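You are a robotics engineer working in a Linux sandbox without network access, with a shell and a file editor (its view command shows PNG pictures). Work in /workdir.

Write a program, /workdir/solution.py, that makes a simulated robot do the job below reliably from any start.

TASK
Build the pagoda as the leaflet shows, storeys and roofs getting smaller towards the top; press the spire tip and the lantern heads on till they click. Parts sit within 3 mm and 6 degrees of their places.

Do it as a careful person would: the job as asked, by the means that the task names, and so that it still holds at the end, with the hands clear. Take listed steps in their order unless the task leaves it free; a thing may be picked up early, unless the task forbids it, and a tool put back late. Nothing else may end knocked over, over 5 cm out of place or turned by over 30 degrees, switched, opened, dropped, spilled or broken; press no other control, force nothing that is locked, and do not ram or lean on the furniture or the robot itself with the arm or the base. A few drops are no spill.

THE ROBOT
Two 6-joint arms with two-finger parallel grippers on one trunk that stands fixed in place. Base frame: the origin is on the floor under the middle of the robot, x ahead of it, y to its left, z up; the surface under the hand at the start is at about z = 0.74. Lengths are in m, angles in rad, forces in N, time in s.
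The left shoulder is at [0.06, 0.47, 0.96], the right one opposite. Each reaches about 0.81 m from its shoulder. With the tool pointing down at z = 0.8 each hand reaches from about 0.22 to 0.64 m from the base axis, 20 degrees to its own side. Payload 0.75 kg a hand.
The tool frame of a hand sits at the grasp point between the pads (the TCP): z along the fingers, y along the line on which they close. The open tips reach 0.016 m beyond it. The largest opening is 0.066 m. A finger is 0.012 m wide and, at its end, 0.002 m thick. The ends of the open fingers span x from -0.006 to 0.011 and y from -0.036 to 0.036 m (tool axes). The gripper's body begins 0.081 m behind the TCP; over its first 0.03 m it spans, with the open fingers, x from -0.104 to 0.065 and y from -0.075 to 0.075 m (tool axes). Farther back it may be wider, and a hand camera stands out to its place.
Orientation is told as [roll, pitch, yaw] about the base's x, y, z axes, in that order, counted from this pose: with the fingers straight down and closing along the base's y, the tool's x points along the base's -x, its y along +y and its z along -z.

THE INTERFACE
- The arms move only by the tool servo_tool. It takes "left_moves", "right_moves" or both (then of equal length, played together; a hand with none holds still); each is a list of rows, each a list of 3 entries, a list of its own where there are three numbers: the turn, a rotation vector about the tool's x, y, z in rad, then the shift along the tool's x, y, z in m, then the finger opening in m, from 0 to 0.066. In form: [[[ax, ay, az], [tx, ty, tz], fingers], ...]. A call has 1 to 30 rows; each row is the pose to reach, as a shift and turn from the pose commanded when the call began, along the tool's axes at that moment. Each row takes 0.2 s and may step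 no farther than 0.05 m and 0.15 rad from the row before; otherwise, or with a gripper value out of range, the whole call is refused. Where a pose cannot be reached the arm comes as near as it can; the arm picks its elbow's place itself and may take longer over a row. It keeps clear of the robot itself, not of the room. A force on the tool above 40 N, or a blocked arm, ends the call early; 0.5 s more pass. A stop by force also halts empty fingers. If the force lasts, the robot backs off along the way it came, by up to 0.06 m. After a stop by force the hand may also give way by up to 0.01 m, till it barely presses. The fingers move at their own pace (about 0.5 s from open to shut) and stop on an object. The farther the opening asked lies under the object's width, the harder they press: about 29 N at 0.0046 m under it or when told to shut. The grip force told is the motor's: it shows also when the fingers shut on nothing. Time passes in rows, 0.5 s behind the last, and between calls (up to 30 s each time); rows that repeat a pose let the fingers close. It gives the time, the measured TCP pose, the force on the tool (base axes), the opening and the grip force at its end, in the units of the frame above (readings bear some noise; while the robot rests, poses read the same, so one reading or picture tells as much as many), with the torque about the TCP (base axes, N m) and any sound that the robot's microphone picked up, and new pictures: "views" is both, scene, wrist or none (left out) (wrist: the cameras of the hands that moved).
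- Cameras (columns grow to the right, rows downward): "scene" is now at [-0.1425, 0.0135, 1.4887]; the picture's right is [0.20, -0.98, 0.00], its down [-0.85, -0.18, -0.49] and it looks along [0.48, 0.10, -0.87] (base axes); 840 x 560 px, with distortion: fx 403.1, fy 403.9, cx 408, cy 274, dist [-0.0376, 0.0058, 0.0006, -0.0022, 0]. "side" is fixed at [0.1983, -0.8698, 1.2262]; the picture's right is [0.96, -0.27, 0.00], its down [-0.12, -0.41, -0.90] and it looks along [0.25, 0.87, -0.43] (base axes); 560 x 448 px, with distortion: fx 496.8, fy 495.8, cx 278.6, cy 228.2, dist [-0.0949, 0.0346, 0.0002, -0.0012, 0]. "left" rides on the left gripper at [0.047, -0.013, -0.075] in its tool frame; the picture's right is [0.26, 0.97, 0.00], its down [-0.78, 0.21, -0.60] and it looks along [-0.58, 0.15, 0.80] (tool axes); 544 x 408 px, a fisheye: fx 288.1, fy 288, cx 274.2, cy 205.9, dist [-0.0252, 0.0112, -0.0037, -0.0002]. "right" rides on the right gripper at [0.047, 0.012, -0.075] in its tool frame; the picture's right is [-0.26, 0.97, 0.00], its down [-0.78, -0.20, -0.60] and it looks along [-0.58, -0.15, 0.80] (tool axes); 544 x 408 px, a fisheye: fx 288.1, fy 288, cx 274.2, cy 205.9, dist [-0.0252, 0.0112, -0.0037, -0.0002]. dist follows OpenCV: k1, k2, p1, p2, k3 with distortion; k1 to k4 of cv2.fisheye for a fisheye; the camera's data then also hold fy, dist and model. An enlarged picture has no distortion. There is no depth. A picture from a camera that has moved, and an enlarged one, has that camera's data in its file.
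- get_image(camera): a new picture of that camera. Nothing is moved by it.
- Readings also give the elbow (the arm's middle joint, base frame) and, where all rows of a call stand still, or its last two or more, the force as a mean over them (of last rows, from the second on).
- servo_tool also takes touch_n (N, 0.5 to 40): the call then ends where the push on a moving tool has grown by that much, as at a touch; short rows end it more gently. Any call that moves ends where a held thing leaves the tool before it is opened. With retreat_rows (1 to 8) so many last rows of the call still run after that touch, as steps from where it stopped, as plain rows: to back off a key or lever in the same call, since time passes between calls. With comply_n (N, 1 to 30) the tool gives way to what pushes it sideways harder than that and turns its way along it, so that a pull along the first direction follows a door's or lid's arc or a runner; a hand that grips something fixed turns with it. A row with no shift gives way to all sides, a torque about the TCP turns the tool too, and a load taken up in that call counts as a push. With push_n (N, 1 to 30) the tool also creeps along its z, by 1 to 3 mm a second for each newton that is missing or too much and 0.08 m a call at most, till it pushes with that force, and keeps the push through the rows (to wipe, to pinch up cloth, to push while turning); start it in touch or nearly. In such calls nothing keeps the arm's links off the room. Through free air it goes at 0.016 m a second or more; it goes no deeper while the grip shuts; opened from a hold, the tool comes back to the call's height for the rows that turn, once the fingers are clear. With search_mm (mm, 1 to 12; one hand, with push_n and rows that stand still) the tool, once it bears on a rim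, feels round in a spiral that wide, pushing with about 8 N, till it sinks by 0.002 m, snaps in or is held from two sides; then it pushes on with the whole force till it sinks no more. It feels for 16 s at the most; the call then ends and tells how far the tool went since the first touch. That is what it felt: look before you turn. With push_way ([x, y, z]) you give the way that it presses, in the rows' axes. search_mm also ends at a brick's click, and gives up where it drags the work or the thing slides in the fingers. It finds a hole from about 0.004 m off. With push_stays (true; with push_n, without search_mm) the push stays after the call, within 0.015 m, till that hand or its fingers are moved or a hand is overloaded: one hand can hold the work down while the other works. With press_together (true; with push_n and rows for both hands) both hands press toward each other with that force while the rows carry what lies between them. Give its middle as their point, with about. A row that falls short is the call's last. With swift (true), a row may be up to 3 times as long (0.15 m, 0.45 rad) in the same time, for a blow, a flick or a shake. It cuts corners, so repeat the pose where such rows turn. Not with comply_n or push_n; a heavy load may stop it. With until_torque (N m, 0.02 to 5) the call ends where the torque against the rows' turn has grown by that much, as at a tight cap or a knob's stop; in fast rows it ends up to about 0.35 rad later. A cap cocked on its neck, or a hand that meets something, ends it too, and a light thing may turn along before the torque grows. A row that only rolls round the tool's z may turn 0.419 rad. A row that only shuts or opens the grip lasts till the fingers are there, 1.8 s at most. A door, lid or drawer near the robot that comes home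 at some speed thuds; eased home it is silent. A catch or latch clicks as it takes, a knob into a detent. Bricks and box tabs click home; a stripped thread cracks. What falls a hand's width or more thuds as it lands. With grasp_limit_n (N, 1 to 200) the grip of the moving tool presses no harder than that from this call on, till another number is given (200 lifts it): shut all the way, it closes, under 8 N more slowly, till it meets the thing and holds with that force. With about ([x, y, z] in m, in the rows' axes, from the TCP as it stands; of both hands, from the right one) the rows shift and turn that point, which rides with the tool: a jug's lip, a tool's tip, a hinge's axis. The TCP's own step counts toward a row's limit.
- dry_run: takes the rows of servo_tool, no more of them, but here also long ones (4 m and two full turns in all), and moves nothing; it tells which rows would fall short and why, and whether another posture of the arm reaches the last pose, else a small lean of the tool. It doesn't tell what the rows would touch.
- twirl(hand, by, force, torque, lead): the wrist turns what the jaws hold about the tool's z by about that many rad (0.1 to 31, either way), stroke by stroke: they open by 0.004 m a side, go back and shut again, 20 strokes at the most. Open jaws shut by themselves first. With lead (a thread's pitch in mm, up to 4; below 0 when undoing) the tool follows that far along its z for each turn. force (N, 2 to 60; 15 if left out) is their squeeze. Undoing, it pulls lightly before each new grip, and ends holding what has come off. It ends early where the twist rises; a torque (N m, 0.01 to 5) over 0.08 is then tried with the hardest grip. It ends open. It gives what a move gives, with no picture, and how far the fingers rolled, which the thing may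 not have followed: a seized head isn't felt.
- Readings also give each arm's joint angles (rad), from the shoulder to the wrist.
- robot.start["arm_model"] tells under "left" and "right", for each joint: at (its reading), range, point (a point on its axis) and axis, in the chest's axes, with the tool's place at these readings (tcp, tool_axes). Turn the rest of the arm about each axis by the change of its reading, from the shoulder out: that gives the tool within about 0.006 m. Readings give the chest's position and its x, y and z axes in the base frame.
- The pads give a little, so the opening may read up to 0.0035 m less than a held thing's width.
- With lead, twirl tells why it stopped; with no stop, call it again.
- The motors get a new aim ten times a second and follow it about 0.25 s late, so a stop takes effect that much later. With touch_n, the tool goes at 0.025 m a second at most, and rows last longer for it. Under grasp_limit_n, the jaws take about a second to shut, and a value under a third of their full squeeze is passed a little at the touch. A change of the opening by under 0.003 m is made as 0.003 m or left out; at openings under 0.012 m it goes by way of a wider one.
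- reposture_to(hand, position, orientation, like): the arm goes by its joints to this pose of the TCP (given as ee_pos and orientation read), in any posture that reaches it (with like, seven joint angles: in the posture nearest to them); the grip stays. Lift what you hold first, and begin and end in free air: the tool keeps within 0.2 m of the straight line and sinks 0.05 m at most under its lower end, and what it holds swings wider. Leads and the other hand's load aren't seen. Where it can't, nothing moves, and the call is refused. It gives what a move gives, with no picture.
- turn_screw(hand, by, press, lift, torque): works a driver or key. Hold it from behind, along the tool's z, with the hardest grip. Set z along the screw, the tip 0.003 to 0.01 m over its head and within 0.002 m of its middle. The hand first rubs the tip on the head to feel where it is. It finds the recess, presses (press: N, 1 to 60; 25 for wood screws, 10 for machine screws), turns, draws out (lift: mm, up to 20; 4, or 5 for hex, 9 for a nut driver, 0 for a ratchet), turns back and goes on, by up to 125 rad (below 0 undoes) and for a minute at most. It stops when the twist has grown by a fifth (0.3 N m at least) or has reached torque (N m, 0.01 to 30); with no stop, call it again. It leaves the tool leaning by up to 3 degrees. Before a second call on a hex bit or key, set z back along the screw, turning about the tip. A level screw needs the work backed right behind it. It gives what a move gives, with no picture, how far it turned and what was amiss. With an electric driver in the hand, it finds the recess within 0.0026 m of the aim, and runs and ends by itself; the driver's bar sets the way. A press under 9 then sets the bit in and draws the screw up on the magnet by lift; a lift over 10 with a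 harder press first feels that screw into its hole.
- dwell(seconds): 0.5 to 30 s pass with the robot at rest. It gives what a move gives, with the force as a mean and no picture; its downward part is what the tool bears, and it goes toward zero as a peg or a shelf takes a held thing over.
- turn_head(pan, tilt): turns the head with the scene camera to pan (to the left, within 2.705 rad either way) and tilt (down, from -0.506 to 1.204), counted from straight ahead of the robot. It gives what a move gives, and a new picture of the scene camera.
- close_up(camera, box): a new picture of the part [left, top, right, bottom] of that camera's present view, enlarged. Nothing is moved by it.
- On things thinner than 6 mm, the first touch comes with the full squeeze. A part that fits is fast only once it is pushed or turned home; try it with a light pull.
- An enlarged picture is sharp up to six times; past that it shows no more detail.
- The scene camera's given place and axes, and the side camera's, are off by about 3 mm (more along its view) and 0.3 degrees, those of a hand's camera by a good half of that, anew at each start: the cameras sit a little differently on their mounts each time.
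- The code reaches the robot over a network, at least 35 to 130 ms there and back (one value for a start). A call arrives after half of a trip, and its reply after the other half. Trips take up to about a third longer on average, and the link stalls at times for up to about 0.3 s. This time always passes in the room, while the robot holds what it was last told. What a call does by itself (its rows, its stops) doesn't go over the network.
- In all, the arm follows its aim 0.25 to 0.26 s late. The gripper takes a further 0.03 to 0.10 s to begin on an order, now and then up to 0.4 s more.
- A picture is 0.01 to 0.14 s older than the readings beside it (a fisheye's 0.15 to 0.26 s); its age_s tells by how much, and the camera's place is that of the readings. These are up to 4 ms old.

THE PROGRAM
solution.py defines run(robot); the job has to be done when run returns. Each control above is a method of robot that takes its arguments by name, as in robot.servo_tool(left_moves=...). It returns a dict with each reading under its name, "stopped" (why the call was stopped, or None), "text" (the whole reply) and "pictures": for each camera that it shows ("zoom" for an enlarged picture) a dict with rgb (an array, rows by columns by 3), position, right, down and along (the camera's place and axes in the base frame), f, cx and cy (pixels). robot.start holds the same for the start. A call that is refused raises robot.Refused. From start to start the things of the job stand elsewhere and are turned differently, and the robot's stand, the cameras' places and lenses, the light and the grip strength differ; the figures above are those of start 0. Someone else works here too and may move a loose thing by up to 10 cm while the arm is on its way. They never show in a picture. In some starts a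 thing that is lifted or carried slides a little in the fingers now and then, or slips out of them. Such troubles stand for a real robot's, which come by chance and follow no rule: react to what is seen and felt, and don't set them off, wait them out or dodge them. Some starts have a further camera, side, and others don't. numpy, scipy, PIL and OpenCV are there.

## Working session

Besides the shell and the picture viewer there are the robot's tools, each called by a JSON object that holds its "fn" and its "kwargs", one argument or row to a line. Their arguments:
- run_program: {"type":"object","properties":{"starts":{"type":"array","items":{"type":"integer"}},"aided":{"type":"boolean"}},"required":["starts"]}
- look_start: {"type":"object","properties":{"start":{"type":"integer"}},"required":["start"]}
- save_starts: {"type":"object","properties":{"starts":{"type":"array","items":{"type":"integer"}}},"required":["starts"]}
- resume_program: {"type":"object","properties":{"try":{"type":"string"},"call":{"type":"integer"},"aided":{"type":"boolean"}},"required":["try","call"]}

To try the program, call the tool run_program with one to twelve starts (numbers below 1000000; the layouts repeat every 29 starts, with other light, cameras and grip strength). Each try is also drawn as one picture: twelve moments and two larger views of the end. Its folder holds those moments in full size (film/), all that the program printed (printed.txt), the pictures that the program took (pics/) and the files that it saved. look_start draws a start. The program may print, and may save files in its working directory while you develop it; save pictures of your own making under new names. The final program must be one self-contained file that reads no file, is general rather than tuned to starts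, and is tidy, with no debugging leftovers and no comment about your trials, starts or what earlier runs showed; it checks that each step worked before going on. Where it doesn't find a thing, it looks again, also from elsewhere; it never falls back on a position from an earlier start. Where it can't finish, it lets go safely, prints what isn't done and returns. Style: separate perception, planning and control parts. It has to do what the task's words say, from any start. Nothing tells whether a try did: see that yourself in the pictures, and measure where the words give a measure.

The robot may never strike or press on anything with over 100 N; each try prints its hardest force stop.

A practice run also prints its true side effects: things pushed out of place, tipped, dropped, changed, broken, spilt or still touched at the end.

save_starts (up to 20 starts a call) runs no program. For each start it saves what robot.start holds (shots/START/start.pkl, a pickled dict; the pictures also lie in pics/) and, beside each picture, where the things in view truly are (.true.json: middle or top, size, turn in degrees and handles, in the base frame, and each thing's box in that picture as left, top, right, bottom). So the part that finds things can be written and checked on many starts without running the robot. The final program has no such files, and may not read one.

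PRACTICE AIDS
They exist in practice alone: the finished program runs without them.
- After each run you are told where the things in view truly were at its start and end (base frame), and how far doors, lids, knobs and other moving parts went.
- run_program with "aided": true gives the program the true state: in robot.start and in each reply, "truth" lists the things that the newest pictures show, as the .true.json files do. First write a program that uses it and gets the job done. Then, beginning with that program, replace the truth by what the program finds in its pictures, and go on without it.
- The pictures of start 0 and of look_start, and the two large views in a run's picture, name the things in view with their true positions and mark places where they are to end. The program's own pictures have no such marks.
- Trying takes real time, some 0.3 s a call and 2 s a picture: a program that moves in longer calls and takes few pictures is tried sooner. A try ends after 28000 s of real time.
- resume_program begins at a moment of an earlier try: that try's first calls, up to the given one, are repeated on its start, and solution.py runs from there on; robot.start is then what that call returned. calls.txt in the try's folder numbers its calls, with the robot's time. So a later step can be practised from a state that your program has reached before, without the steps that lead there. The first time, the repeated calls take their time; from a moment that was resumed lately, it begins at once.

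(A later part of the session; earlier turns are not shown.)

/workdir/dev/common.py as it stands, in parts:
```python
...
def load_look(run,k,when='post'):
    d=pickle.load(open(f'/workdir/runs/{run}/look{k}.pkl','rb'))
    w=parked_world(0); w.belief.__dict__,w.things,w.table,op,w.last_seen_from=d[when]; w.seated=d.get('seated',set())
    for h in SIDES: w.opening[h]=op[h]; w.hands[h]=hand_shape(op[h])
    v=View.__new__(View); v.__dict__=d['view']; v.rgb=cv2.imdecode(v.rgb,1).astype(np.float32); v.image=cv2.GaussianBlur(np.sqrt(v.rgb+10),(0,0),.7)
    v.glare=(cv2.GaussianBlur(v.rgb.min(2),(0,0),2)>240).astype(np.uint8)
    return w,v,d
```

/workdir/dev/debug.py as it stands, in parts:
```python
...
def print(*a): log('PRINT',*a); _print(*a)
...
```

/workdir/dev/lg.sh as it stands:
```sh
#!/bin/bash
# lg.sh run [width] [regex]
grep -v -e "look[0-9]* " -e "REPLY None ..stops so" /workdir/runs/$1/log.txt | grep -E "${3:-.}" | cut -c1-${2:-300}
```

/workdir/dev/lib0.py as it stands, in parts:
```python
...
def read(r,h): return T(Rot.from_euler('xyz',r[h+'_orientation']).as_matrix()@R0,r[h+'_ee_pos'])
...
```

```bash
cd /workdir && cat src/s4_planning.py
```

```text
# ======================================================================================================
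# Planning
# ======================================================================================================

HOVER = 0.035
TIGHT, FAR = 0.0006, 0.03  # the least gap to work at, and the widest that matters
HOP_COST, MOST_CHECKS = 3.0, 300
EDGE, EDGE_LEAN = np.array([-2.9, 0, 9.5]) * MM, 70.5 * DEG  # on the fingers' long edges, which are level at this lean
TOWER_FOOT = np.array([0, 25, 30])
SKEWS = np.array([0, 10, -10, 20, -20, 30, -30]) * DEG
SPARE = np.array([0.2, 0.05, 0.2, 0.2, 0.2, 0.2])
PARKED = {side: inverse(side, shift(0.1, 0.78 * sign, 1.1) @ spin(2, 1.45 * sign) @ TOOL_DOWN)
          for side, sign in zip(SIDES, (1, -1))}
FOREARM_BALLS = np.array([[0, 0, z, 0.045] for z in np.linspace(0, FOREARM, 6)])
ROBOT_BODY = Shape().solid(*[rectangle(500, 1300, z, x=-75) for z in (0, 835)])
for shoulder in SHOULDER.values():
    ROBOT_BODY.solid(*[rectangle(190, 190, z, y=shoulder[1] / MM, x=shoulder[0] / MM) for z in (835, 1000)])


@dataclass
class Step:
    """A step of the leaflet. The part engages `depth` above its seat on the support, and ends over `below`.

    Above that it comes in from the base's front, by `slant` for each unit of height.
    """
    part: str
    support: str
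    seat: np.ndarray
    depth: float
    clicks: bool
    below: str
    slant: float


def leaflet_steps():
    def step(part, support, x, y, z, depth, clicks=False, below=None, slant=0.0):
        return Step(part, support, np.array([x, y, z]) * MM, depth * MM, clicks, below or support, slant)

    steps = [step("stairs", "base", 0, -30.5, 6, 8, slant=0.6)]
    steps += [step(f"post {n}", "base", x, -68, 6, 8) for n, x in ((1, -62), (2, 62))]
    steps += [step(f"head {n}", f"post {n}", 0, 0, 30, 9, True) for n in (1, 2)]
    for n in range(1, 6):
        steps.append(step(f"storey {n}", f"roof {n - 1}", 0, 0, 22, 10) if n > 1 else
                     step("storey 1", "base", *TOWER_FOOT, 10))
        steps.append(step(f"roof {n}", f"storey {n}", 0, 0, 16, 8))
    steps.append(step("spire", "roof 5", 0, 0, 22, 16))
    for n in (1, 2, 3):
        steps.append(step(f"ring {n}", "spire", 0, 0, 4 + 12 * n, 58 - 12 * n, below=steps[-1].part))
    return steps + [step("tip", "spire", 0, 0, 52, 10, True, "ring 3")]


def raised(pose, height):
    return shift(z=height) @ pose


def standoff(kind, grips):
    """How far the tool has to draw back from a grip to be clear of the part."""
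    return np.maximum(HOVER, 0.03 - apply(invert(grips), kind.shape.corners)[..., 2].min(-1))


def levelled(kind, pose):
    """A round part that lies, turned about its own axis so that its y axis is level."""
    if kind.folds < ROUND or abs(pose[2, 2]) > 0.9:
        return pose
    return pose @ spin(2, np.arctan2(pose[2, 1], pose[2, 0]))


def seat_pose(world, step):
    """Where a part is to end: upright on its support, and as square to the base as the play allows."""
    support, base = world.pose(step.support), world.pose("base")
    seat = shift(*support[:3, 3] - base[:3, 3]) @ base @ shift(*step.seat)
    if kind_of(step.part).folds < 4 or kind_of(step.part).folds == ROUND:
        return seat
    yaw = np.arctan2(*(base[:3, :2].T @ support[:3, 0])[::-1])
    return seat @ spin(2, yaw - np.clip((yaw + np.pi / 4) % (np.pi / 2) - np.pi / 4, -0.6 * DEG, 0.6 * DEG))


def mouth(world, step):
    """The point where a part first engages with its support."""
    return spot(world.pose(step.support), step.seat + step.depth * UP)


def lean_offset(world, step):
    """How far aside of its seat a part engages, as its support leans."""
    return (mouth(world, step) - seat_pose(world, step)[:3, 3])[:2]


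def plumb_offset(world, step):
    """How far aside of its seat a storey or roof is aimed, so that the play of the joints doesn't add up."""
    way = 1.5 * (spot(world.pose("base"), TOWER_FOOT * MM) - seat_pose(world, step)[:3, 3])[:2]
    return way * min(1.0, 1.2 * MM / (norm(way) + 1e-9)) * (kind_of(step.part).folds == 4)


def posture_cost(side, tools):
    """How awkward tool poses are for an arm; infinite where it can't take them."""
    q = inverse(side, tools)
    bend, lean = q[..., 2] - CRANK, np.arccos(np.clip(-tools[..., 2, 2], -1, 1))
    sight = np.arccos(np.clip(0.47 * tools[..., 2, 0] - 0.88 * tools[..., 2, 2], -1, 1))
    cost = ((lean / 0.7) ** 2 + (tools[..., 2, 1] / 0.15) ** 2 + (sight / 1.2) ** 4 + (0.5 / (bend + 1e-6)) ** 3
            + (q[..., 1] / 1.1) ** 12 + (q[..., 3] / 1.5) ** 2 + (0.35 / (q[..., 4] + 1e-6)) ** 2
            + (q[..., 5] / 2.7) ** 10)
    possible = (bend > 0.3) & (q[..., 4] > 0.25) & ((q > JOINT_LOW + SPARE) & (q < JOINT_HIGH - SPARE)).all(-1)
    return np.where(possible, cost, np.inf)


def gaps(world, side, q, probes, skip=(), extra=()):
    """For each posture, how far the arm keeps from the table and from each thing, the latter counted up to FAR."""
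    frames = links(side, q)
    centres = np.concatenate([apply(frames[-1], probes[:, :3]), apply(frames[2], FOREARM_BALLS[:, :3])], 1)
    radii = np.broadcast_to(np.r_[probes[:, 3], FOREARM_BALLS[:, 3]], centres.shape[:2])
    found = [(centres[..., 2] - TABLE - radii).min(1)]
    things = [(kind_of(name).shape, world.pose(name)) for name in world.things if name not in skip]
    low, high = (centres - radii[..., None]).min(0), (centres + radii[..., None]).max(0)
    for shape, pose in [*things, *extra, (ROBOT_BODY, np.eye(4))]:
        corners = apply(pose, shape.corners)
        close = np.maximum(corners.min(0) - high, low - corners.max(0)).max(-1) < FAR
        points, radius = centres[:, close], radii[:, close]
        gap = np.maximum(corners.min(0) - points, points - corners.max(0)).max(-1) - radius
        near = gap < FAR
        gap[near] = np.maximum(gap[near], shape.distance(apply(invert(pose), points[near])) - radius[near])
        found.append(gap.min(1, initial=FAR))
    return np.array(found).T


def cramp_cost(gap):
    """The cost of working at these gaps; infinite where the hand would touch something."""
    return np.where(gap > TIGHT, (2 * MM / np.maximum(gap, TIGHT)) ** 2, np.inf).sum(-1)


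def carried_probes(world, side, opening):
    """Balls in the tool's axes that cover the hand and what it holds."""
    probes, name = hand_probes(opening), world.held(side)
    if name is None:
        return probes
    shape = kind_of(name).shape
    points = apply(world.belief.local[name], shape.points[::1 + len(shape.points) // 50])
    return np.vstack([probes, np.c_[points, np.full(len(points), MM)]])


def densify(side, postures, stride, turn):
    """Adds postures in between, so that the tool's steps stay under a stride and a turn."""
    dense = [postures[0]]
    for a, b in zip(postures, postures[1:]):
        tools = forward(side, np.linspace(a, b, 9))
        steps = invert(tools[:-1]) @ tools[1:]
        angle = np.arccos(np.clip((np.trace(steps, axis1=1, axis2=2) - 2) / 2, -1, 1))
        count = np.ceil(8 * max(norm(steps[:, :3, 3], axis=1).max() / stride, angle.max() / turn, 1e-3))
        dense += list(np.linspace(a, b, int(count) + 1)[1:])
    return np.array(dense)


def transit(world, side, goal, opening):
    """Joint angles along a short way to the goal that keeps clear of everything; None if there is no such way."""
    start, chance = world.joints(side), np.random.default_rng(0)
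    probes, skip = carried_probes(world, side, max(opening, world.opening[side])), [world.held(side)]

    def lifted(q, height):
        tool, via = forward(side, q), q.copy()
        via[:3] = inverse(side, raised(tool, max(0.0, height - tool[2, 3])))[:3]
        via[2] = max(via[2], CRANK + 0.3)
        via[4] = np.clip(q[4] + q[1] + q[2] - via[1] - via[2], 0.3, 2.0)
        return via

    options = [[start, goal]]
    for height in np.arange(0.82, 1.2, 0.04):
        first, last = lifted(start, height), lifted(goal, height)
        options += [[start, first, goal], [start, last, goal], [start, first, last, goal]]
        for _ in range(12):
            middle = (first + last) / 2 + chance.normal(size=6) * [0.25, 0.3, 0.35, 0, 0.3, 0]
            options.append([start, first, np.clip(middle, [-2, -1.2, 0.5, -3, 0.3, -3], JOINT_HIGH - 0.2), last, goal])
    lengths = [norm(np.diff(option, axis=0) * [5, 5, 3, 1, 1, 0.3], axis=1).sum() + 0.1 * len(option)
               for option in options]
    best = -np.inf, None
    for index in np.argsort(lengths):
        path = densify(side, options[index], 0.012, 0.1)
        gap = gaps(world, side, path, probes, skip)
        gone = np.r_[0, np.cumsum(norm(np.diff(forward(side, path)[:, :3, 3], axis=0), axis=1))][:, None]
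        wanted = np.minimum(gap[0] + 0.25 * gone, gap[-1] + 0.25 * (gone[-1] - gone)) - 2 * MM
        spare = (gap - np.minimum(wanted, np.r_[0.07, np.full(gap.shape[1] - 1, 0.025)])).min()
        if spare > best[0] and (gap > np.minimum(np.minimum(gap[0], gap[-1]) - 2 * MM, 2 * MM)).all():
            best = spare, np.array(options[index])
        if spare >= 0:
            break
    return best[1]


def free_places(world, name, vacated):
    """Footings on the table and the trays with room for the part, where both arms come nearest."""
    cell, origin = 0.002, world.table[0]
    free = np.zeros(((world.table[1] - origin) / cell).astype(int)[::-1], np.uint8)
    free[8:-8, 8:-8] = 1
    for other in world.things - {vacated} - {world.held(side) for side in SIDES}:
        for piece in kind_of(other).shape.pieces[other.endswith("tray"):]:
            cells = (apply(world.pose(other), piece)[:, :2] - origin) / cell
            cv2.fillConvexPoly(free, cv2.convexHull(cells.round().astype(np.int32)), 0)
    room = cv2.distanceTransform(free, cv2.DIST_L2, 5) * cell - 0.9 * kind_of(name).shape.radius
    rows, columns = np.nonzero(room > 0.008)
    places = origin + cell * np.c_[columns, rows]
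    merit = 2 * np.minimum(room[rows, columns], 0.03) - np.max([norm(places - at[:2], axis=1)
                                                                for at in SHOULDER.values()], 0)
    found = np.array(peaks(places, merit, 0.035, 40)).reshape(-1, 2)
    return np.array([shift(*place, z) for place, z in zip(found, world.floor(found))])


@dataclass
class Hold:
    """A hand at a part: the part's pose, the tool's pose in the part's axes, and the opening to come and go with."""
    side: str
    pose: np.ndarray
    grip: np.ndarray
    opening: float


class Route:
    """The easiest way to bring a part to its seat: in one go, or putting it down on the way to change the grip.

    The states are the seat, the part's present pose and poses on the floor. Their costs for each hand and grip
    are first judged by the arm's posture alone; those on the best way are then checked for room, until all are.
    A route aside ends anywhere on the floor. With a skew, the part is taken as if it were turned by that much.
    A wary route takes a part with the fingers wide, and doesn't trust a grip that it finds.
    """

    def __init__(self, world, step, aside=False, wary=False, skew=0.0):
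        name = self.name = step.part
        self.world, self.step, self.kind, self.aside, self.skew = world, step, kind_of(name), aside, skew
        holder = next((side for side in SIDES if world.held(side) == name), None)
        self.grips, self.extras = self.kind.grips, (24, 17, 11, 6) if skew or wary else (11, 6)
        if holder:
            self.grips = np.vstack([self.grips, [invert(world.belief.local[name])]])
        self.local = self.kind.turns @ self.grips[:, None]
        centre = spot(world.pose(name), self.kind.shape.centre)
        here = shift(*centre) @ spin(2, skew) @ shift(*-centre) @ levelled(self.kind, world.pose(name))
        self.poses = np.array([here if aside else seat_pose(world, step), here])
        self.lifts, self.care = {0: step.depth + 0.02}, {0: 2.5 if step.clicks else 1.0}
        self.costs = np.vstack([self.posture_costs(pose[None], self.lifts.get(k, HOVER)).min(-1) * self.care.get(k, 1)
                                for k, pose in enumerate(self.poses)])
        self.holds, self.takeable, self.fall = {}, np.ones(self.costs.shape, bool), 0.006 * self.kind.slender
        if holder:
            self.costs[0, :, -1] += 100 * wary
            self.costs[1] = np.inf
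            self.costs[1, SIDES.index(holder), -1], self.holds[1] = 0, None
        self.cost, self.legs = self.solve()
        if self.cost > 2 * HOP_COST and self.can_take():
            self.add_stations()
            self.cost, self.legs = self.solve()

    def can_take(self):
        return np.isfinite(self.costs[1]).any()

    def posture_costs(self, poses, lift):
        """Costs by pose, hand, grip and turn, for poses that differ only along the floor."""
        attitude = poses[0] @ self.local
        usable = (attitude[..., 2, 2] < 0.1) & (abs(attitude[..., 2, 1]) < 0.45)
        tools = poses[:, None] @ self.local[usable]
        backed = tools.copy()
        backed[..., 3] -= tools[..., 2] * standoff(self.kind, self.local[usable])[:, None]
        costs = np.full((len(poses), 2) + usable.shape, np.inf, np.float32)
        for hand, side in enumerate(SIDES):
            costs[:, hand, usable] = np.max([posture_cost(side, each)
                                             for each in (tools, backed, raised(tools, lift))], 0)
        return costs

    def add_stations(self):
        """Adds poses on the floor. A slender part may be let go just above it, from a grip that couldn't take it."""
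        footings = free_places(self.world, self.name, None if self.aside else self.name)
        probes = hand_probes(self.kind.width)
        for rest in self.kind.rests[self.kind.slender:2] if len(footings) else ():
            poses = (footings[:, None] @ self.kind.headings(rest) @ rest).reshape(-1, 4, 4)
            fall = np.maximum(0, TIGHT - (apply(rest @ self.local, probes[:, :3])[..., 2] - probes[:, 3]).min(2).max(1))
            costs = self.posture_costs(poses, HOVER).min(-1) + 1.5 * (rest[2, 2] < 0.99) + (fall / 0.002) ** 2
            self.poses = np.vstack([self.poses, poses])
            self.costs = np.vstack([self.costs, np.where(fall <= self.fall, costs, np.inf)])
            self.takeable = np.vstack([self.takeable, np.broadcast_to(fall == 0, costs.shape)])

    def check(self, state):
        """Adds the cost of cramped room to a state, and keeps the best turn and opening for each grip."""
        pose, lift = self.poses[state], self.lifts.get(state, HOVER)
        postures = self.posture_costs(pose[None], lift)[0] * self.care.get(state, 1)
        openings = [min(self.kind.width + extra * MM, 0.066) for extra in self.extras]
        costs = np.stack([postures] * len(openings), -1)
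        itself = self.kind.shape, self.world.pose(self.name) if state == 1 else pose
        for (hand, side), (k, opening) in itertools.product(enumerate(SIDES), enumerate(openings)):
            usable = postures[hand] < 12 * self.care.get(state, 1)
            costs[hand, ~usable, k] = np.inf
            if usable.any():
                tools = pose @ self.local[usable]
                gap = np.min([gaps(self.world, side, inverse(side, raised(tools, height)), hand_probes(opening),
                                   [self.name], [itself]) for height in (self.fall * (state > 1), lift / 2)], 0)
                costs[hand, usable, k] += cramp_cost(gap)
                if state == 0 and self.kind.knob:
                    gap = gaps(self.world, side, inverse(side, tools), hand_probes(self.kind.width), [self.name])
                    costs[hand, usable, k] += cramp_cost(gap)
        costs = costs.reshape(2, len(self.grips), -1)
        self.costs[state] += costs.min(-1) - np.nan_to_num(postures.min(-1), posinf=0)
        self.holds[state] = [[Hold(side, pose, self.local[grip, best // len(openings)], openings[best % len(openings)])
                              for grip, best in enumerate(costs[hand].argmin(-1))] for hand, side in enumerate(SIDES)]

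    def solve(self):
        """The total cost, and the legs as (state from, state to, hand, grip)."""
        while True:
            puts = self.costs.reshape(len(self.costs), -1)
            takes = np.where(self.takeable, self.costs, np.inf).reshape(puts.shape)
            ends = np.arange(len(puts)) > 1 if self.aside else np.arange(len(puts)) == 0
            ahead = [np.where(ends, 0, np.inf)]
            for _ in range(1 if self.aside else 3):
                ahead.append(np.where(ends, 0, (takes + (puts + ahead[-1][:, None]).min(0)).min(1) + HOP_COST))
                total, ahead[-1][1] = ahead[-1][1], np.inf
            if np.isinf(total):
                return total, []
            legs, state = [], 1
            for rest in ahead[-2::-1]:
                if not ends[state]:
                    target, grip = np.unravel_index((takes[state] + puts + rest[:, None]).argmin(), puts.shape)
                    legs.append((state, target, *divmod(grip, len(self.grips))))
                    state = target
            unchecked = {state for leg in legs for state in leg[:2]} - set(self.holds)
            if not unchecked:
                return total, legs
            for state in unchecked:
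                self.check(state)
            if len(self.holds) > MOST_CHECKS:
                self.costs[~np.isin(range(len(puts)), list(self.holds))] = np.inf

    def first_leg(self):
        """How to take the part (None if it is held), how to put it down, and whether that is on its seat."""
        source, target, hand, grip = self.legs[0]
        return self.holds[source] and self.holds[source][hand][grip], self.holds[target][hand][grip], target == 0


def plan(world, steps, step, wary):
    """The route for a step's part or, if another part is in its way, the route aside for that one; else None."""
    name, shape, seat = step.part, kind_of(step.part).shape, seat_pose(world, step)

    def distance(other, pose):
        return shape.distance(apply(invert(pose) @ world.pose(other.part), kind_of(other.part).shape.points)).min()

    def nearness(other):
        return min(distance(other, seat), distance(other, world.pose(name)))

    def first_route(wanted, **options):
        for skew in SKEWS if world.loose(wanted.part) else SKEWS[:1]:
            route = Route(world, wanted, skew=skew, **options)
            if route.can_take():
                return route if route.legs else None
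        return None

    loose = sorted((other for other in steps if other is not step and world.loose(other.part)), key=nearness)
    near = [other for other in loose if nearness(other) < 0.12]
    for count in range(len(near) + 1):
        if all(distance(other, seat) > 2 * MM for other in near[count:]):
            with world.without(other.part for other in near[:count]):
                route = first_route(step, wary=wary)
            if route and count:
                return first_route(near[count - 1] if world.loose(name) else step, aside=True)
            if route:
                return route
    return None


def righted_pose(world, step):
    """The pose of a part that leans on its pin, once it is turned upright there."""
    pose = world.pose(step.part)
    axis = np.cross(pose[:3, 2], UP)
    turn = twist(np.r_[0, 0, 0, axis * np.arccos(min(pose[2, 2], 1)) / (norm(axis) + 1e-9)])
    return shift(*mouth(world, step) - PIN_INSIDE * UP) @ turn @ shift(*-pose[:3, 3]) @ pose


def righting_hold(world, step):
    """How to take a part that leans on its pin, the fingers closing along its lean; None if no hand can."""
    kind, pose, found = kind_of(step.part), world.pose(step.part), [(np.inf, None)]
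    turns = spin(2, np.arctan2(pose[2, 1], pose[2, 0]) + np.array([[90], [-90]]) * DEG)
    local, opening = (turns @ kind.grips).reshape(-1, 4, 4), kind.width + 0.011
    for side in SIDES:
        costs = sum(posture_cost(side, tools)
                    + cramp_cost(gaps(world, side, inverse(side, tools), hand_probes(opening), [step.part]))
                    for tools in (pose @ local @ shift(z=-HOVER), pose @ local, righted_pose(world, step) @ local))
        found += [(cost, Hold(side, pose, grip, opening)) for cost, grip in zip(costs, local)]
    return min(found, key=lambda entry: entry[0])[1]


def pressing_pose(world, step):
    """The upright pose that has its knob where the part has it."""
    knob = kind_of(step.part).knob * MM * UP
    return shift(*spot(world.pose(step.part), knob) - knob)


def pressing_holds(world, step):
    """Ways to set the fingers' edges on both sides of a part's knob, the best first.

    The part may slide away under edges that aren't level, and is set straight only along the line on which they close.
    Where there is room for a hand on its side, the fingers' long edges press; elsewhere their tips.
    """
    kind, pose, opening, found = kind_of(step.part), pressing_pose(world, step), 0.02, []
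    aside = (pose - seat_pose(world, step))[:3, 3] * [1, 1, 0]
    edges = kind.turns @ spin(1, EDGE_LEAN) @ TOOL_DOWN @ shift(*-EDGE)
    tips = (spin(1, np.arange(-35, 16, 5)[:, None] * DEG) @ TOOL_DOWN @ kind.turns).reshape(-1, 4, 4)
    local = shift(z=(kind.knob + 1) * MM) @ np.vstack([edges, tips @ shift(*-FINGERTIPS)])
    handicap = np.r_[np.zeros(len(edges)), 8 + (tips[:, 2, 0] / 0.25) ** 2]
    for side in SIDES:
        turned = spin(2, np.arctan2(*(pose[:2, 3] - SHOULDER[side][:2])[::-1])) @ local
        tools = pose @ turned
        costs = (handicap + np.maximum(posture_cost(side, tools), posture_cost(side, raised(tools, 0.02)))
                 + (norm(np.cross(tools[:, :3, 1], aside), axis=1) / (2 * MM)) ** 2
                 + cramp_cost(gaps(world, side, inverse(side, tools), hand_probes(opening), [step.part])))
        found += [(cost, Hold(side, pose, grip, opening)) for cost, grip in zip(costs, turned) if np.isfinite(cost)]
    return [hold for _, hold in sorted(found, key=lambda entry: entry[0])]


def lookouts(world, around):
    """Hands and tool poses for looking over the table from above, the nearest to a place first."""
    found = []
    for place in itertools.product(*[np.arange(low + 0.07, high, 0.17) for low, high in world.table.T]):
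        options = []
        for side in SIDES:
            heading = shift(*place, TABLE) @ spin(2, np.arctan2(*(place - SHOULDER[side][:2])[::-1]))
            tools = (heading @ spin(2, np.array([[0], [np.pi / 2], [-np.pi / 2]])) @ spin(1, np.arange(-4, 3) * 0.2)
                     @ shift(z=0.14) @ TOOL_DOWN).reshape(-1, 4, 4)
            clear = gaps(world, side, inverse(side, tools), hand_probes(0.066)).min(1) > 0.02
            options += [(cost, side, tool) for cost, tool in zip(posture_cost(side, tools[clear]), tools[clear])]
        cost, side, tool = min(options, key=lambda entry: entry[0], default=(np.inf, None, None))
        if np.isfinite(cost):
            found.append((norm(place - around[:2]), side, tool))
    return [entry[1:] for entry in sorted(found, key=lambda entry: entry[0])]


def viewpoint(world, view, tool, step):
    """A tool pose near this one from which the load hides little of what it is to go on, least of all a pin's end."""
    side = view.camera
    tools = np.array([tool] + [shift(far * np.cos(angle), far * np.sin(angle), rise) @ tool
                               for far in (0.025, 0.05, 0.08, 0.11) for rise in (0, 0.03)
                               for angle in np.arange(8) * np.pi / 4])
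    gap = gaps(world, side, inverse(side, tools), carried_probes(world, side, world.opening[side]),
               [world.held(side)]).min(1)
    tools = tools[(np.isfinite(posture_cost(side, tools)) & (gap > 0.012)) | (np.arange(len(tools)) == 0)]
    merits = []
    for candidate in tools:
        with world.imagining(side, candidate):
            below, support = world.outline(view, step.below), world.outline(view, step.support)
        end = (norm(support.points - step.seat - step.depth * UP, axis=1) < 4 * MM).sum()
        merits.append(min(len(below) / below.total, 0.7) + 0.015 * end - 3 * norm((candidate - tool)[:3, 3]))
    return tools[np.argmax(merits)]
```

```bash
cd /workdir && cat dev/debug.py dev/common.py dev/t1.py dev/ng.py; cat mk.sh; ls; ls runs 2>/dev/null | tail -30; df -h . | tail -1
```

```text
# ---------------- dev hooks ----------------
import pickle, time, os, traceback, copy
np.seterr(all='ignore'); np.set_printoptions(precision=2,suppress=True,linewidth=200)
LOG=open('log.txt','w'); T0=time.time(); N=[0]; LOOK=[0]; TRUTH=[None]; CALLS=[]; MATCH={}; NOBS=[0]
def log(*a):
    LOG.write(f'[{N[0]:4d} {time.time()-T0:5.0f}] '+' '.join(str(x) for x in a)+'\n'); LOG.flush()
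_print=print
def print(*a): log('PRINT',*a); _print(*a)
def wrap(cls,name):
    def deco(f):
        old=getattr(cls,name); setattr(cls,name,lambda self,*a,**k:f(old,self,*a,**k))
    return deco
TN={'pagoda base':'base','stone stairs':'stairs','spire':'spire','spire ring':'ring'}
for i,o in enumerate('first second third fourth fifth'.split()): TN[o+' storey']=f'storey {i+1}'; TN[o+' roof']=f'roof {i+1}'
@wrap(Rig,'call')
def _(old,s,control,**k):
    N[0]+=1; t=time.time(); r=old(s,control,**k)
    if r.get('truth'): TRUTH[0]=r['truth']
    if control in('servo_tool','reposture_to'):
        side=k.get('hand') or ('left' if 'left_moves' in k else 'right')
        CALLS.append(dict(n=N[0],side=side,rows=len(k.get(side+'_moves',[])),q=s.world.belief.readings[side].copy(),F=r[side+'_ft_force'],Fm=r.get(side+'_mean force'),w=r[side+'_grip_width'],t=r['time'],dt=time.time()-t))
        s.reply=r
    extra=[l for l in r['text'].split('\n') if not l.strip().startswith(('time','left_','right_','chest','head pan','left joints','right joints','truth','stops so far')) and len(l)<400 and control in('servo_tool','reposture_to') and l.strip()]
    if r['stopped'] or extra: log('REPLY',r['stopped'],extra)
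    return r
@wrap(Arm,'send')
def _(old,s,*a,**k):
    try: old(s,*a,**k)
    finally: CALLS[-1].update(aim=s.aim.copy(),back=s.backwards.copy())
@wrap(Arm,'set_aim')
def _(old,s,*a,**k):
    try: old(s,*a,**k)
    finally: CALLS[-1].update(aim=s.aim.copy(),back=s.backwards.copy())
def overlay(w,view,scale):
    im=cv2.resize(view.rgb.clip(0,255).astype(np.uint8),None,fx=scale,fy=scale,interpolation=cv2.INTER_CUBIC)
    for n in sorted(w.things):
        for p in (w.outline(view,n).pixels+.5)*scale-.5: cv2.circle(im,tuple(int(x*16) for x in p),14,(0,255,255) if MATCH.get(n) else (255,0,255),-1,cv2.LINE_AA,4)
    return im
@wrap(World,'observe')
def _(old,s,view,name,*a,**k):
    NOBS[0]+=1
    before=s.belief.relative(view.camera,name)[0]; m=old(s,view,name,*a,**k); MATCH[name]=m
    if m: m.moved=norm(spot(m.pose,kind_of(name).shape.centre)-spot(before,kind_of(name).shape.centre))*1e3
    return m
def snapshot(w): return copy.deepcopy((w.belief.__dict__,w.things,w.table,w.opening,w.last_seen_from))
@wrap(World,'update')
def _(old,s,view,*a,**k):
    MATCH.clear(); NOBS[0]=0; LOOK[0]+=1; pre=snapshot(s); t=time.process_time(); r=old(s,view,*a,**k)
    log(f'  look{LOOK[0]} {view.camera} f{view.focal[0]:.0f} {time.process_time()-t:.1f}s x{NOBS[0]//max(1,len(MATCH))}:',', '.join(f'{n} {m.support:.2f}/{m.count}/{m.moved:.1f}/s{m.surprise:.0f}' if m else n+' NO' for n,m in MATCH.items()),'MISSING' if r[1] else '',r[1] or '')
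    v=copy.copy(view); v._grain={}; v.image=v.glare=None; v.rgb=cv2.imencode('.png',view.rgb.clip(0,255).round().astype(np.uint8))[1]
    pickle.dump(dict(view=v.__dict__,pre=pre,post=snapshot(s),truth=TRUTH[0],n=N[0],args=(a,k),seated=set(s.seated)),open(f'look{LOOK[0]}.pkl','wb'))
    return r
def truth_error(w,name):
    c=spot(w.pose(name),kind_of(name).shape.centre); ts=[t for t in TRUTH[0] or () if TN.get(t['name'])==(name if not name.startswith('ring') else 'ring')]
    if not ts: return None
    t=min(ts,key=lambda t:norm(c-t['centre'])); M=w.pose(name); f=kind_of(name).folds
    return short(np.r_[(c-t['centre'])*1e3,0 if f==ROUND else (np.degrees(np.arctan2(M[1,0],M[0,0]))-t['yaw']+180/f)%(360/f)-180/f]),t['tilt']
def desc(h):
    T=h.pose@h.grip; return f'{h.side} {(T[:3,3]*1e3).round()} lean{np.degrees(np.arccos(np.clip(-T[2,2],-1,1))):.0f} o{h.opening*1e3:.0f} q{inverse(h.side,T)}'
def dump_state(s):
    pickle.dump((snapshot(s.world),{h:(a.aim,a.grip,a.lags,a.backwards) for h,a in s.arms.items()},{c:dict(v.__dict__,rgb=None,image=None,glare=None,_grain={}) for c,v in s.rig.views.items()},(s.failures,s.rig.clicked,s.waiting,s.world.seated,s.tried)),open(f'state{N[0]}.pkl','wb'))
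@wrap(Builder,'press_home')
def _(old,s,step):
    log('PRESS',step.part); dump_state(s); old(s,step)
@wrap(Builder,'straighten')
def _(old,s,step,hold):
    log('STRAIGHTEN',step.part,desc(hold)); dump_state(s); old(s,step,hold)
@wrap(Builder,'push_on')
def _(old,s,arm,step,*a):
    r=old(s,arm,step,*a); log('  push_on',r>.003,'pin in part',short(spot(invert(s.world.pose(step.part)),mouth(s.world,step))*1e3),'tilt %.0f'%np.degrees(s.misfit(step)[2])); return r
@wrap(Builder,'search')
def _(old,s,step):
    log('SEARCH',step.part); dump_state(s); old(s,step)
@wrap(Builder,'judge')
def _(old,s,step):
    log('  seat',step.part,short(untwist(invert(seat_pose(s.world,step))@s.world.pose(step.part))[:3]*1e3),'tilt %.1f'%np.degrees(np.arccos(min(1,s.world.pose(step.part)[2,2]))),'truth err',truth_error(s.world,step.part))
    old(s,step)
for nm in ('pick','put_down','mount'):
    def f(old,s,x,hold,*a,nm=nm):
        name=getattr(x,'part',x); log(nm.upper(),name,desc(hold),*['skew %.0f'%(v/DEG) for v in a if v]); dump_state(s)
        old(s,x,hold,*a)
    wrap(Builder,nm)(f)
U=np.array([1e3]*3+[1/DEG]*3)
def short(v,d=1): return '['+' '.join(f'{x:.{d}f}' for x in v)+']'
@wrap(Arm,'approach')
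def _(old,s,goal,point,*a):
    tr=[]; st=s.step
    def step(*a): st(*a); tr.append(s.error(goal,point)*U)
    s.step=step
    try: old(s,goal,point,*a)
    finally: del s.step; log('  approach up',*[short(t[:3]) for t in tr if abs(t[2])<4.5],'n',len(tr),'tilt',short(tr[-1][3:]) if tr else '')
@wrap(Arm,'lower')
def _(old,s,goal,point,*a,**k):
    tr=[]; st=s.set_aim
    def step(*a): st(*a); tr.append(short(s.error(goal,point)[:3]*1e3)+str(round(s.rig.reply[s.side+'_ft_force'][2])))
    s.set_aim=step
    try: h=old(s,goal,point,*a,**k)
    finally: del s.set_aim; log('  lower',*tr,'tilt',short((s.error(goal,point)*U)[3:]))
    return h
@wrap(World,'grasp')
def _(old,s,side,name,grip):
    g=s.pose(name)@grip; T=s.pose(side+' hand'); log('  grasp w%.1f'%((s.opening[side]-kind_of(name).width)*1e3),short(untwist(invert(g@shift(*PINCH))@T@shift(*PINCH))*U)); old(s,side,name,grip)
@wrap(Arm,'press')
def _(old,s,goal,point,*b):
    tr=[]; st=s.set_aim
    def send(*a,**k): st(*a,**k); tr.append(short(-s.error(goal,point)[:3]*1e3)+str(round(s.force))+'*'*(s.rig.task in s.rig.clicked)+('w%.0f'%(s.world.opening[s.side]*1e3) if not s.world.held(s.side) else ''))
    s.set_aim=send
    try: old(s,goal,point,*b)
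    finally: del s.set_aim; log('  press y%.0f x%.0f'%tuple(np.degrees(np.arcsin(s.tool[2,:2]))),short(s.reading,2),*tr)
@wrap(World,'reconsider')
def _(old,s,view,name,*a):
    before=s.pose(name); t=time.process_time(); r=old(s,view,name,*a)
    if r: log('  RECONSIDERED',name,view.camera,short(spot(s.pose(name),kind_of(name).shape.centre)*1e3,0),'tilt %.0f -> %.0f'%tuple(np.degrees(np.arccos(np.clip([before[2,2],s.pose(name)[2,2]],-1,1)))),'%.2f'%(MATCH[name].support if MATCH.get(name) else 0))
    return r
@wrap(World,'enter')
def _(old,s,view,name,*a):
    old(s,view,name,*a); m=MATCH.get(name)
    if N[0]>13 or not m or m.support<.65 or (s.pose(name)[2,2]<.99 and name!='tip'): log('  ENTER',name,view.camera,short(spot(s.pose(name),kind_of(name).shape.centre)*1e3,0),'tilt %.0f'%np.degrees(np.arccos(np.clip(s.pose(name)[2,2],-1,1))),'%.2f'%(m.support if m else 0))
@wrap(Builder,'survey')
def _(old,s,*a,**k):
    t=time.process_time(); old(s,*a,**k); log('SURVEY missing',[n for n in EVERYTHING if n not in s.world.things],f'{time.process_time()-t:.0f}s')
RECOVERS=[0]
@wrap(Builder,'recover')
def _(old,s,*a,**k):
    RECOVERS[0]+=1; log('RECOVER'); dump_state(s)
    if RECOVERS[0]>MAX_RECOVER: raise SystemError('too many recoveries')
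    old(s,*a,**k)
def restore(b,path):
    snap,arms,views,*more=pickle.load(open(path,'rb')); w=b.world
    if more: b.failures,b.rig.clicked,b.waiting,w.seated,b.tried=(*more[0],set())[:5]; b.failures=Counter(b.failures)
    w.belief.__dict__,w.things,w.table,op,w.last_seen_from=snap
    b.rig.take(b.rig.robot.start)
    for h,a in b.arms.items(): a.aim,a.grip,a.lags,a.backwards=arms[h]
    for c,d in views.items(): v=View.__new__(View); v.__dict__=d; v.glare=np.zeros((4,4),np.uint8); b.rig.views[c]=v
def run(robot):
    try:
        global RESUME
        if isinstance(RESUME,list):
            RESUME=min(RESUME,key=lambda p:sum(norm(pickle.load(open(p,'rb'))[0][0]['readings'][h]-inverse(h,read_pose(robot.start,h))) for h in SIDES)); log('RESUME',RESUME)
        if RESUME: robot.start['pictures']=pickle.load(open('/workdir/shots/0/start.pkl','rb'))['pictures']
        b=Builder(robot)
        if RESUME: restore(b,RESUME); b.begin=lambda:None; N[0]=int(RESUME.split('state')[-1][:-4])
        if SKIP: b.steps=[x for x in b.steps if not x.part.startswith(SKIP)]
        if STOP_AT: b.steps=b.steps[:[s.part for s in b.steps].index(STOP_AT)+1]
        globals().get('SETUP',lambda b:0)(b)
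        b.build(); b.finish()
    except BaseException: print(traceback.format_exc()[-900:])
    pickle.dump(CALLS,open('calls.pkl','wb')); print(f'calls {N[0]} looks {LOOK[0]} real {time.time()-T0:.0f}s cpu {time.process_time():.0f}s')
import pickle,sys,time,glob,os
for f in sorted(glob.glob('/workdir/src/s[0-9]_*.py')): exec(compile(open(f).read(),f,'exec'))
np.set_printoptions(precision=3,suppress=True,linewidth=180)
def readpose(r,h):
    M=shift(*r[h+'_ee_pos']); M[:3,:3]=Rotation.from_euler('xyz',r[h+'_orientation']).as_matrix(); return M@TOOL_DOWN
def parked_world(s):
    st=pickle.load(open(f'/workdir/shots/{s%29}/start.pkl','rb'))
    w=World({h:(readpose(st,h),given_pose(st['pictures'][h])) for h in SIDES}); w.scores={}
    for h,sg in (('left',1),('right',-1)):
        w.read_arm(h,inverse(h,shift(.1,.78*sg,1.1)@spin(2,1.45*sg)@TOOL_DOWN),.066)
    return w
def overlay(w,view,names=None,scale=1,label=True,gamma=1):
    im=cv2.resize((255*(view.rgb.clip(0,255)/255)**gamma).astype(np.uint8),None,fx=scale,fy=scale,interpolation=cv2.INTER_CUBIC)
    for n in (names or sorted(w.things)):
        sh=kind_of(n).shape; M=w.belief.relative(view.camera,n)[0]
        o=Outline(view,sh,M,w.screens(view,spot(M,sh.centre),sh.radius,[n]))
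        for p in (o.pixels+.5)*scale-.5: cv2.circle(im,tuple(int(x*16) for x in p),14,(0,255,255),-1,cv2.LINE_AA,4)
        if label and len(o): cv2.putText(im,n,tuple(int(x*scale) for x in o.pixels.min(0)),0,.5,(255,255,255),1,cv2.LINE_AA)
    return im
def load_survey(s):
    d=pickle.load(open(f'../runs/010_start{s}/survey.pkl','rb')); w=parked_world(s)
    w.belief.__dict__,w.things=pickle.load(open(f'w{s}.pkl','rb'))
    return d,w,View('scene',mosaic(d['tiles']))
def crop(w,v,name=None,point=None,half=50,scale=4,names=None,dots=True):
    p=v.pixels(spot(w.belief.relative(v.camera,name)[0],kind_of(name).shape.centre) if point is None else spot(invert(w.pose(v.camera)),np.array(point)))
    x,y=(p-half).astype(int); A=np.array([[scale,0,-scale*x+(scale-1)/2],[0,scale,-scale*y+(scale-1)/2]],float)
    im=cv2.warpAffine(v.rgb.clip(0,255).astype(np.uint8),A,(2*half*scale,)*2,flags=cv2.INTER_CUBIC)
    for n in (names or ([name] if name else sorted(w.things))) if dots else ():
        sh=kind_of(n).shape; M=w.belief.relative(v.camera,n)[0]
        o=Outline(v,sh,M,w.screens(v,spot(M,sh.centre),sh.radius,[n]))
        for q in o.pixels@A[:,:2]+A[:,2]: cv2.circle(im,tuple(int(x*16) for x in q),20,(0,255,255),-1,cv2.LINE_AA,4)
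    return im
def save(ims,cols,name='x'):
    h=max(i.shape[0] for i in ims); wd=max(i.shape[1] for i in ims)
    ims=[np.pad(i,((0,h-i.shape[0]),(0,wd-i.shape[1]),(0,0))) for i in ims]; ims+=[ims[0]*0]*(-len(ims)%cols)
    cv2.imwrite(f'/workdir/pics/{name}.png',np.vstack([np.hstack(ims[i:i+cols]) for i in range(0,len(ims),cols)])[:,:,::-1])
TN={'pagoda base':'base','stone stairs':'stairs','spire':'spire','spire ring':'ring'}
for i,o in enumerate('first second third fourth fifth'.split()): TN[o+' storey']=f'storey {i+1}'; TN[o+' roof']=f'roof {i+1}'
def errors(w,truth):
    out={}
    for t in truth:
        n=TN.get(t['name'])
        if n is None: continue
        c=[m for m in w.things if m==n or (n=='ring' and m.startswith('ring'))]
        if not c: continue
        e=[(spot(w.pose(m),kind_of(m).shape.centre)-t['centre'])*1e3 for m in c]; k=int(np.argmin(norm(e,axis=1))); M=w.pose(c[k]); f=kind_of(c[k]).folds
        out[c[k]]=np.r_[e[k],0 if f==ROUND else (np.degrees(np.arctan2(M[1,0],M[0,0]))-t['yaw']+180/f)%(360/f)-180/f]
    return out
def load_look(run,k,when='post'):
    d=pickle.load(open(f'/workdir/runs/{run}/look{k}.pkl','rb'))
    w=parked_world(0); w.belief.__dict__,w.things,w.table,op,w.last_seen_from=d[when]; w.seated=d.get('seated',set())
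    for h in SIDES: w.opening[h]=op[h]; w.hands[h]=hand_shape(op[h])
    v=View.__new__(View); v.__dict__=d['view']; v.rgb=cv2.imdecode(v.rgb,1).astype(np.float32); v.image=cv2.GaussianBlur(np.sqrt(v.rgb+10),(0,0),.7)
    v.glare=(cv2.GaussianBlur(v.rgb.min(2),(0,0),2)>240).astype(np.uint8)
    return w,v,d
from common import *
ALL=sum(SEARCH_ORDER,())
oe=World.enter
def enter(s,view,name,*a):
    oe(s,view,name,*a); m=s.match(view,name)[0]; t=np.degrees(np.arccos(np.clip(s.pose(name)[2,2],-1,1)))
    if (m and m.support<.72) or (t>8 and name!='tip'): s.scores[name]=(round(m.support,2) if m else 0,round(t))
World.enter=enter
for s in map(int,sys.argv[1:]):
    d=pickle.load(open(f'../runs/010_start{s}/survey.pkl','rb')); w=parked_world(s); t0=time.time()
    w.belief.local['scene']=given_pose(d['scene'])
    v=View('scene',mosaic(d['tiles'])); v0=View('scene',d['scene'])
    w.find_table(v0); w.detect(v0,['base','leaflet']); w.observe(v,'base'); w.detect(v,ALL)
    print(s,round(time.time()-t0,1),w.table.ravel(),'missing',[n for n in ALL if n not in w.things],w.scores,'tip tilt',np.degrees(np.arccos(w.pose('tip')[2,2])).round())
    cv2.imwrite(f'../pics/d{s}.png',overlay(w,v)[:900,200:2200,::-1])
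    pickle.dump((w.belief.__dict__,w.things),open(f'w{s}.pkl','wb'))
    e=errors(w,d['truth']); E=np.array(list(e.values())); m=np.median(E,0); print('   median',m,'outliers',{k:x.round(1).tolist() for k,x in e.items() if norm(x[:2]-m[:2])>2 or abs(x[3])>1.5})
# ng.py run state part : why no grip
exec(open('/workdir/dev/common.py').read())
def load_state(run,n):
    snap,arms,views,more=pickle.load(open(glob.glob(f'/workdir/runs/{run}')[0]+f'/state{n}.pkl','rb'))
    w=parked_world(0); w.belief.__dict__,w.things,w.table,op,w.last_seen_from=snap
    for h in SIDES: w.opening[h]=op[h]; w.hands[h]=hand_shape(op[h])
    return w
if __name__=='__main__':
    w=load_state(sys.argv[1],sys.argv[2]); name=sys.argv[3].replace('_',' ')
    step=[s for s in leaflet_steps() if s.part==name][0]
    t=time.time(); r=Route(w,step); print('cost',r.cost,r.legs,time.time()-t)
    P=w.pose(name); print(name,P[:3,3],np.degrees(np.arctan2(P[1,0],P[0,0])),'base',w.pose('base')[:3,3])
    for n in sorted(w.things):
        d=norm(w.pose(n)[:2,3]-P[:2,3])
        if d<.15: print('  near',n,d.round(3),w.pose(n)[:3,3],np.degrees(np.arctan2(w.pose(n)[1,0],w.pose(n)[0,0])).round())
    for st in (0,1):
        pose=r.poses[st]; lift=r.lifts.get(st,HOVER); pc=r.posture_costs(pose[None],lift)[0]
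        print('state',st,'final',r.costs[st].min(1),'posture',pc.min((1,2)))
        names=['table']+[n for n in w.things if n!=name]+['self','body']
        for hand,side in enumerate(SIDES):
            idx=np.argsort(pc[hand].ravel())[:6]
            for i in idx:
                c=pc[hand].ravel()[i]
                if not np.isfinite(c): break
                T=pose@r.local.reshape(-1,4,4)[i]
                out=[]
                for o in (11,6):
                    g=gaps(w,side,inverse(side,T[None]),hand_probes(min(r.kind.width+o*MM,.066)),[name],[(r.kind.shape,pose)])[0]
                    out.append({n:round(x*1e3,1) for n,x in zip(names,g) if x<.004})
                print('   ',side,round(float(c),1),'lean',np.degrees(np.arccos(-T[2,2])).round(),inverse(side,T).round(2),out)
#!/bin/bash
# mk.sh final | mk.sh [settings]
cd /workdir; cat src/s[0-9]_*.py > solution.py
if [ "$1" != final ]; then cat dev/debug.py >> solution.py; echo "RESUME=None; SKIP=None; STOP_AT=None; MAX_RECOVER=25" >> solution.py; echo "$1" >> solution.py; fi
python -c "import ast;ast.parse(open('/workdir/solution.py').read())"
dev
mk.sh
pics
runs
shots
solution.py
src
start0
034_start34
034_start42
034_start43
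034_start45
034_start46
034_start47
034_start48
034_start49
034_start57
035_start60
035_start63
035_start72
035_start74
035_start78
035_start80
035_start86
036_start100
036_start101
036_start106
036_start108
036_start110
036_start111
036_start113
037_start102
037_start105
037_start130
037_start87
037_start90
037_start97
037_start99
/dev/vda        252G   15G   67G  18% /
```

```bash
cd /workdir && ./mk.sh final && cp -r src /tmp/src_ctx14 && cat dev/lk.py && dev/lg.sh 037_start87 230 'SURVEY|ENTER|PRINT|RECONS|SEARCH' | head -60; cat > /tmp/a.py <<'E'
exec(open('/workdir/dev/common.py').read())
w,v,d=load_look('037_start87',1,'post')
print(v.rgb.shape,w.things,w.table)
cv2.imwrite('/workdir/pics/x.png',cv2.resize(v.rgb.astype(np.uint8),None,fx=.7,fy=.7,interpolation=cv2.INTER_AREA)[:,:,::-1])
E
python /tmp/a.py
```

```text
# lk.py run cols look[:name[:half[:dots]]] ...
exec(open('/workdir/dev/common.py').read())
ims=[]
for a in sys.argv[3:]:
    p=a.split(':'); w,v,d=load_look(sys.argv[1],int(p[0]))
    if len(p)>1 and p[1]:
        half=int(p[2]) if len(p)>2 else 68; im=crop(w,v,p[1].replace('_',' '),half=half,scale=max(1,round(272/half)),names=sorted(w.things),dots=len(p)<4)
    else: im=overlay(w,v,label=False,names=['base'] if len(p)>3 else None) if len(p)<4 else v.rgb.astype(np.uint8)
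    cv2.putText(im,p[0],(5,20),0,.7,(255,255,0),2); ims.append(im)
save(ims,int(sys.argv[2]))
[  13    85]   ENTER spire scene [482 -335 771] tilt 1 0.62
[  13    87]   ENTER spire scene [478 -332 771] tilt 8 0.82
[  13    87]   RECONSIDERED spire scene [478 -332 771] tilt 1 -> 8 0.82
[  13   181]   ENTER head 2 scene [324 -270 750] tilt 136 0.59
[  13   182] SURVEY missing ['roof tray', 'parts tray'] 92s
[  34   236]   ENTER tip scene [423 -330 749] tilt 90 0.66
[  34   246]   ENTER roof tray scene [397 -498 745] tilt 0 0.69
[  34   256] SURVEY missing ['parts tray'] 25s
[  79   362] SURVEY missing ['parts tray'] 12s
[ 121   449] SURVEY missing ['parts tray'] 14s
[ 162   544] SURVEY missing ['parts tray'] 17s
[ 226   695] PRINT Trouble: the head 2 isn't as it was.
[ 237   750]   ENTER head 2 scene [325 -212 750] tilt 136 0.57
[ 237   751] SURVEY missing ['parts tray'] 42s
[ 240   790]   ENTER head 2 right [332 -214 754] tilt 176 0.81
[ 240   790]   RECONSIDERED head 2 right [332 -214 754] tilt 136 -> 176 0.81
[ 242   816]   ENTER head 2 right [331 -213 750] tilt 164 0.81
[ 242   816]   RECONSIDERED head 2 right [331 -213 750] tilt 178 -> 164 0.81
[ 246   846]   ENTER head 2 right [329 -211 750] tilt 163 0.81
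[ 246   846]   RECONSIDERED head 2 right [329 -211 750] tilt 163 -> 163 0.81
[ 249   883] PRINT Trouble: the head 2 isn't as it was.
[ 260   963]   ENTER head 2 scene [644 541 750] tilt 136 0.56
[ 260   964] SURVEY missing ['parts tray'] 46s
[ 263  1009] PRINT Trouble: the head 2 isn't as it was.
[ 273  1078]   ENTER head 2 scene [655 571 750] tilt 136 0.54
[ 273  1078] SURVEY missing ['parts tray'] 38s
[ 276  1128] PRINT Trouble: the head 2 isn't as it was.
[ 286  1217]   ENTER head 2 scene [644 496 750] tilt 136 0.54
[ 286  1219] SURVEY missing ['parts tray'] 43s
[ 289  1266] PRINT Trouble: the head 2 isn't as it was.
[ 299  1319]   ENTER head 2 scene [327 -263 750] tilt 136 0.57
[ 299  1319] SURVEY missing ['parts tray'] 40s
[ 302  1357]   ENTER head 2 right [331 -267 751] tilt 172 0.88
[ 302  1357]   RECONSIDERED head 2 right [331 -267 751] tilt 136 -> 172 0.88
[ 315  1400] PRINT Trouble: the fingers didn't close on the head 2.
[ 325  1449]   ENTER head 2 scene [649 517 750] tilt 136 0.54
[ 325  1450] SURVEY missing ['parts tray'] 38s
[ 328  1498] PRINT Trouble: the head 2 isn't as it was.
[ 338  1549]   ENTER head 2 scene [654 571 750] tilt 136 0.57
[ 338  1552] SURVEY missing ['parts tray'] 39s
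[ 341  1601] PRINT Trouble: the head 2 isn't as it was.
[ 351  1654]   ENTER head 2 scene [651 541 750] tilt 136 0.51
[ 351  1655]   ENTER head 2 scene [645 537 756] tilt 44 0.59
[ 351  1655]   RECONSIDERED head 2 scene [645 537 756] tilt 136 -> 44 0.59
[ 351  1655] SURVEY missing ['parts tray'] 37s
[ 354  1681] PRINT Trouble: the head 2 isn't as it was.
[ 364  1738] SURVEY missing ['parts tray', 'head 2'] 39s
[ 728  2342] PRINT Trouble: the spire isn't as it was.
[ 738  2367]   ENTER spire scene [487 -329 771] tilt 0 0.59
[ 738  2368]   ENTER spire scene [488 -329 769] tilt 25 0.85
[ 738  2368]   RECONSIDERED spire scene [488 -329 769] tilt 0 -> 25 0.85
[ 738  2398]   ENTER head 2 scene [331 241 752] tilt 0 0.77
[ 738  2398] SURVEY missing ['parts tray'] 47s
[ 741  2423]   ENTER spire right [479 -330 773] tilt 14 0.78
[ 741  2423]   RECONSIDERED spire right [479 -330 773] tilt 25 -> 14 0.78
[ 741  2423] PRINT Trouble: the spire isn't as it was.
[ 751  2455] SURVEY missing ['parts tray'] 18s
[ 754  2473]   ENTER spire right [473 -327 773] tilt 8 0.83
[ 754  2473]   RECONSIDERED spire right [473 -327 773] tilt 11 -> 8 0.83
[ 754  2473] PRINT Trouble: the spire isn't as it was.
(1081, 2436, 3) {'leaflet', 'base'} [[ 0.235 -0.63 ]
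 [ 0.995  0.665]]
```

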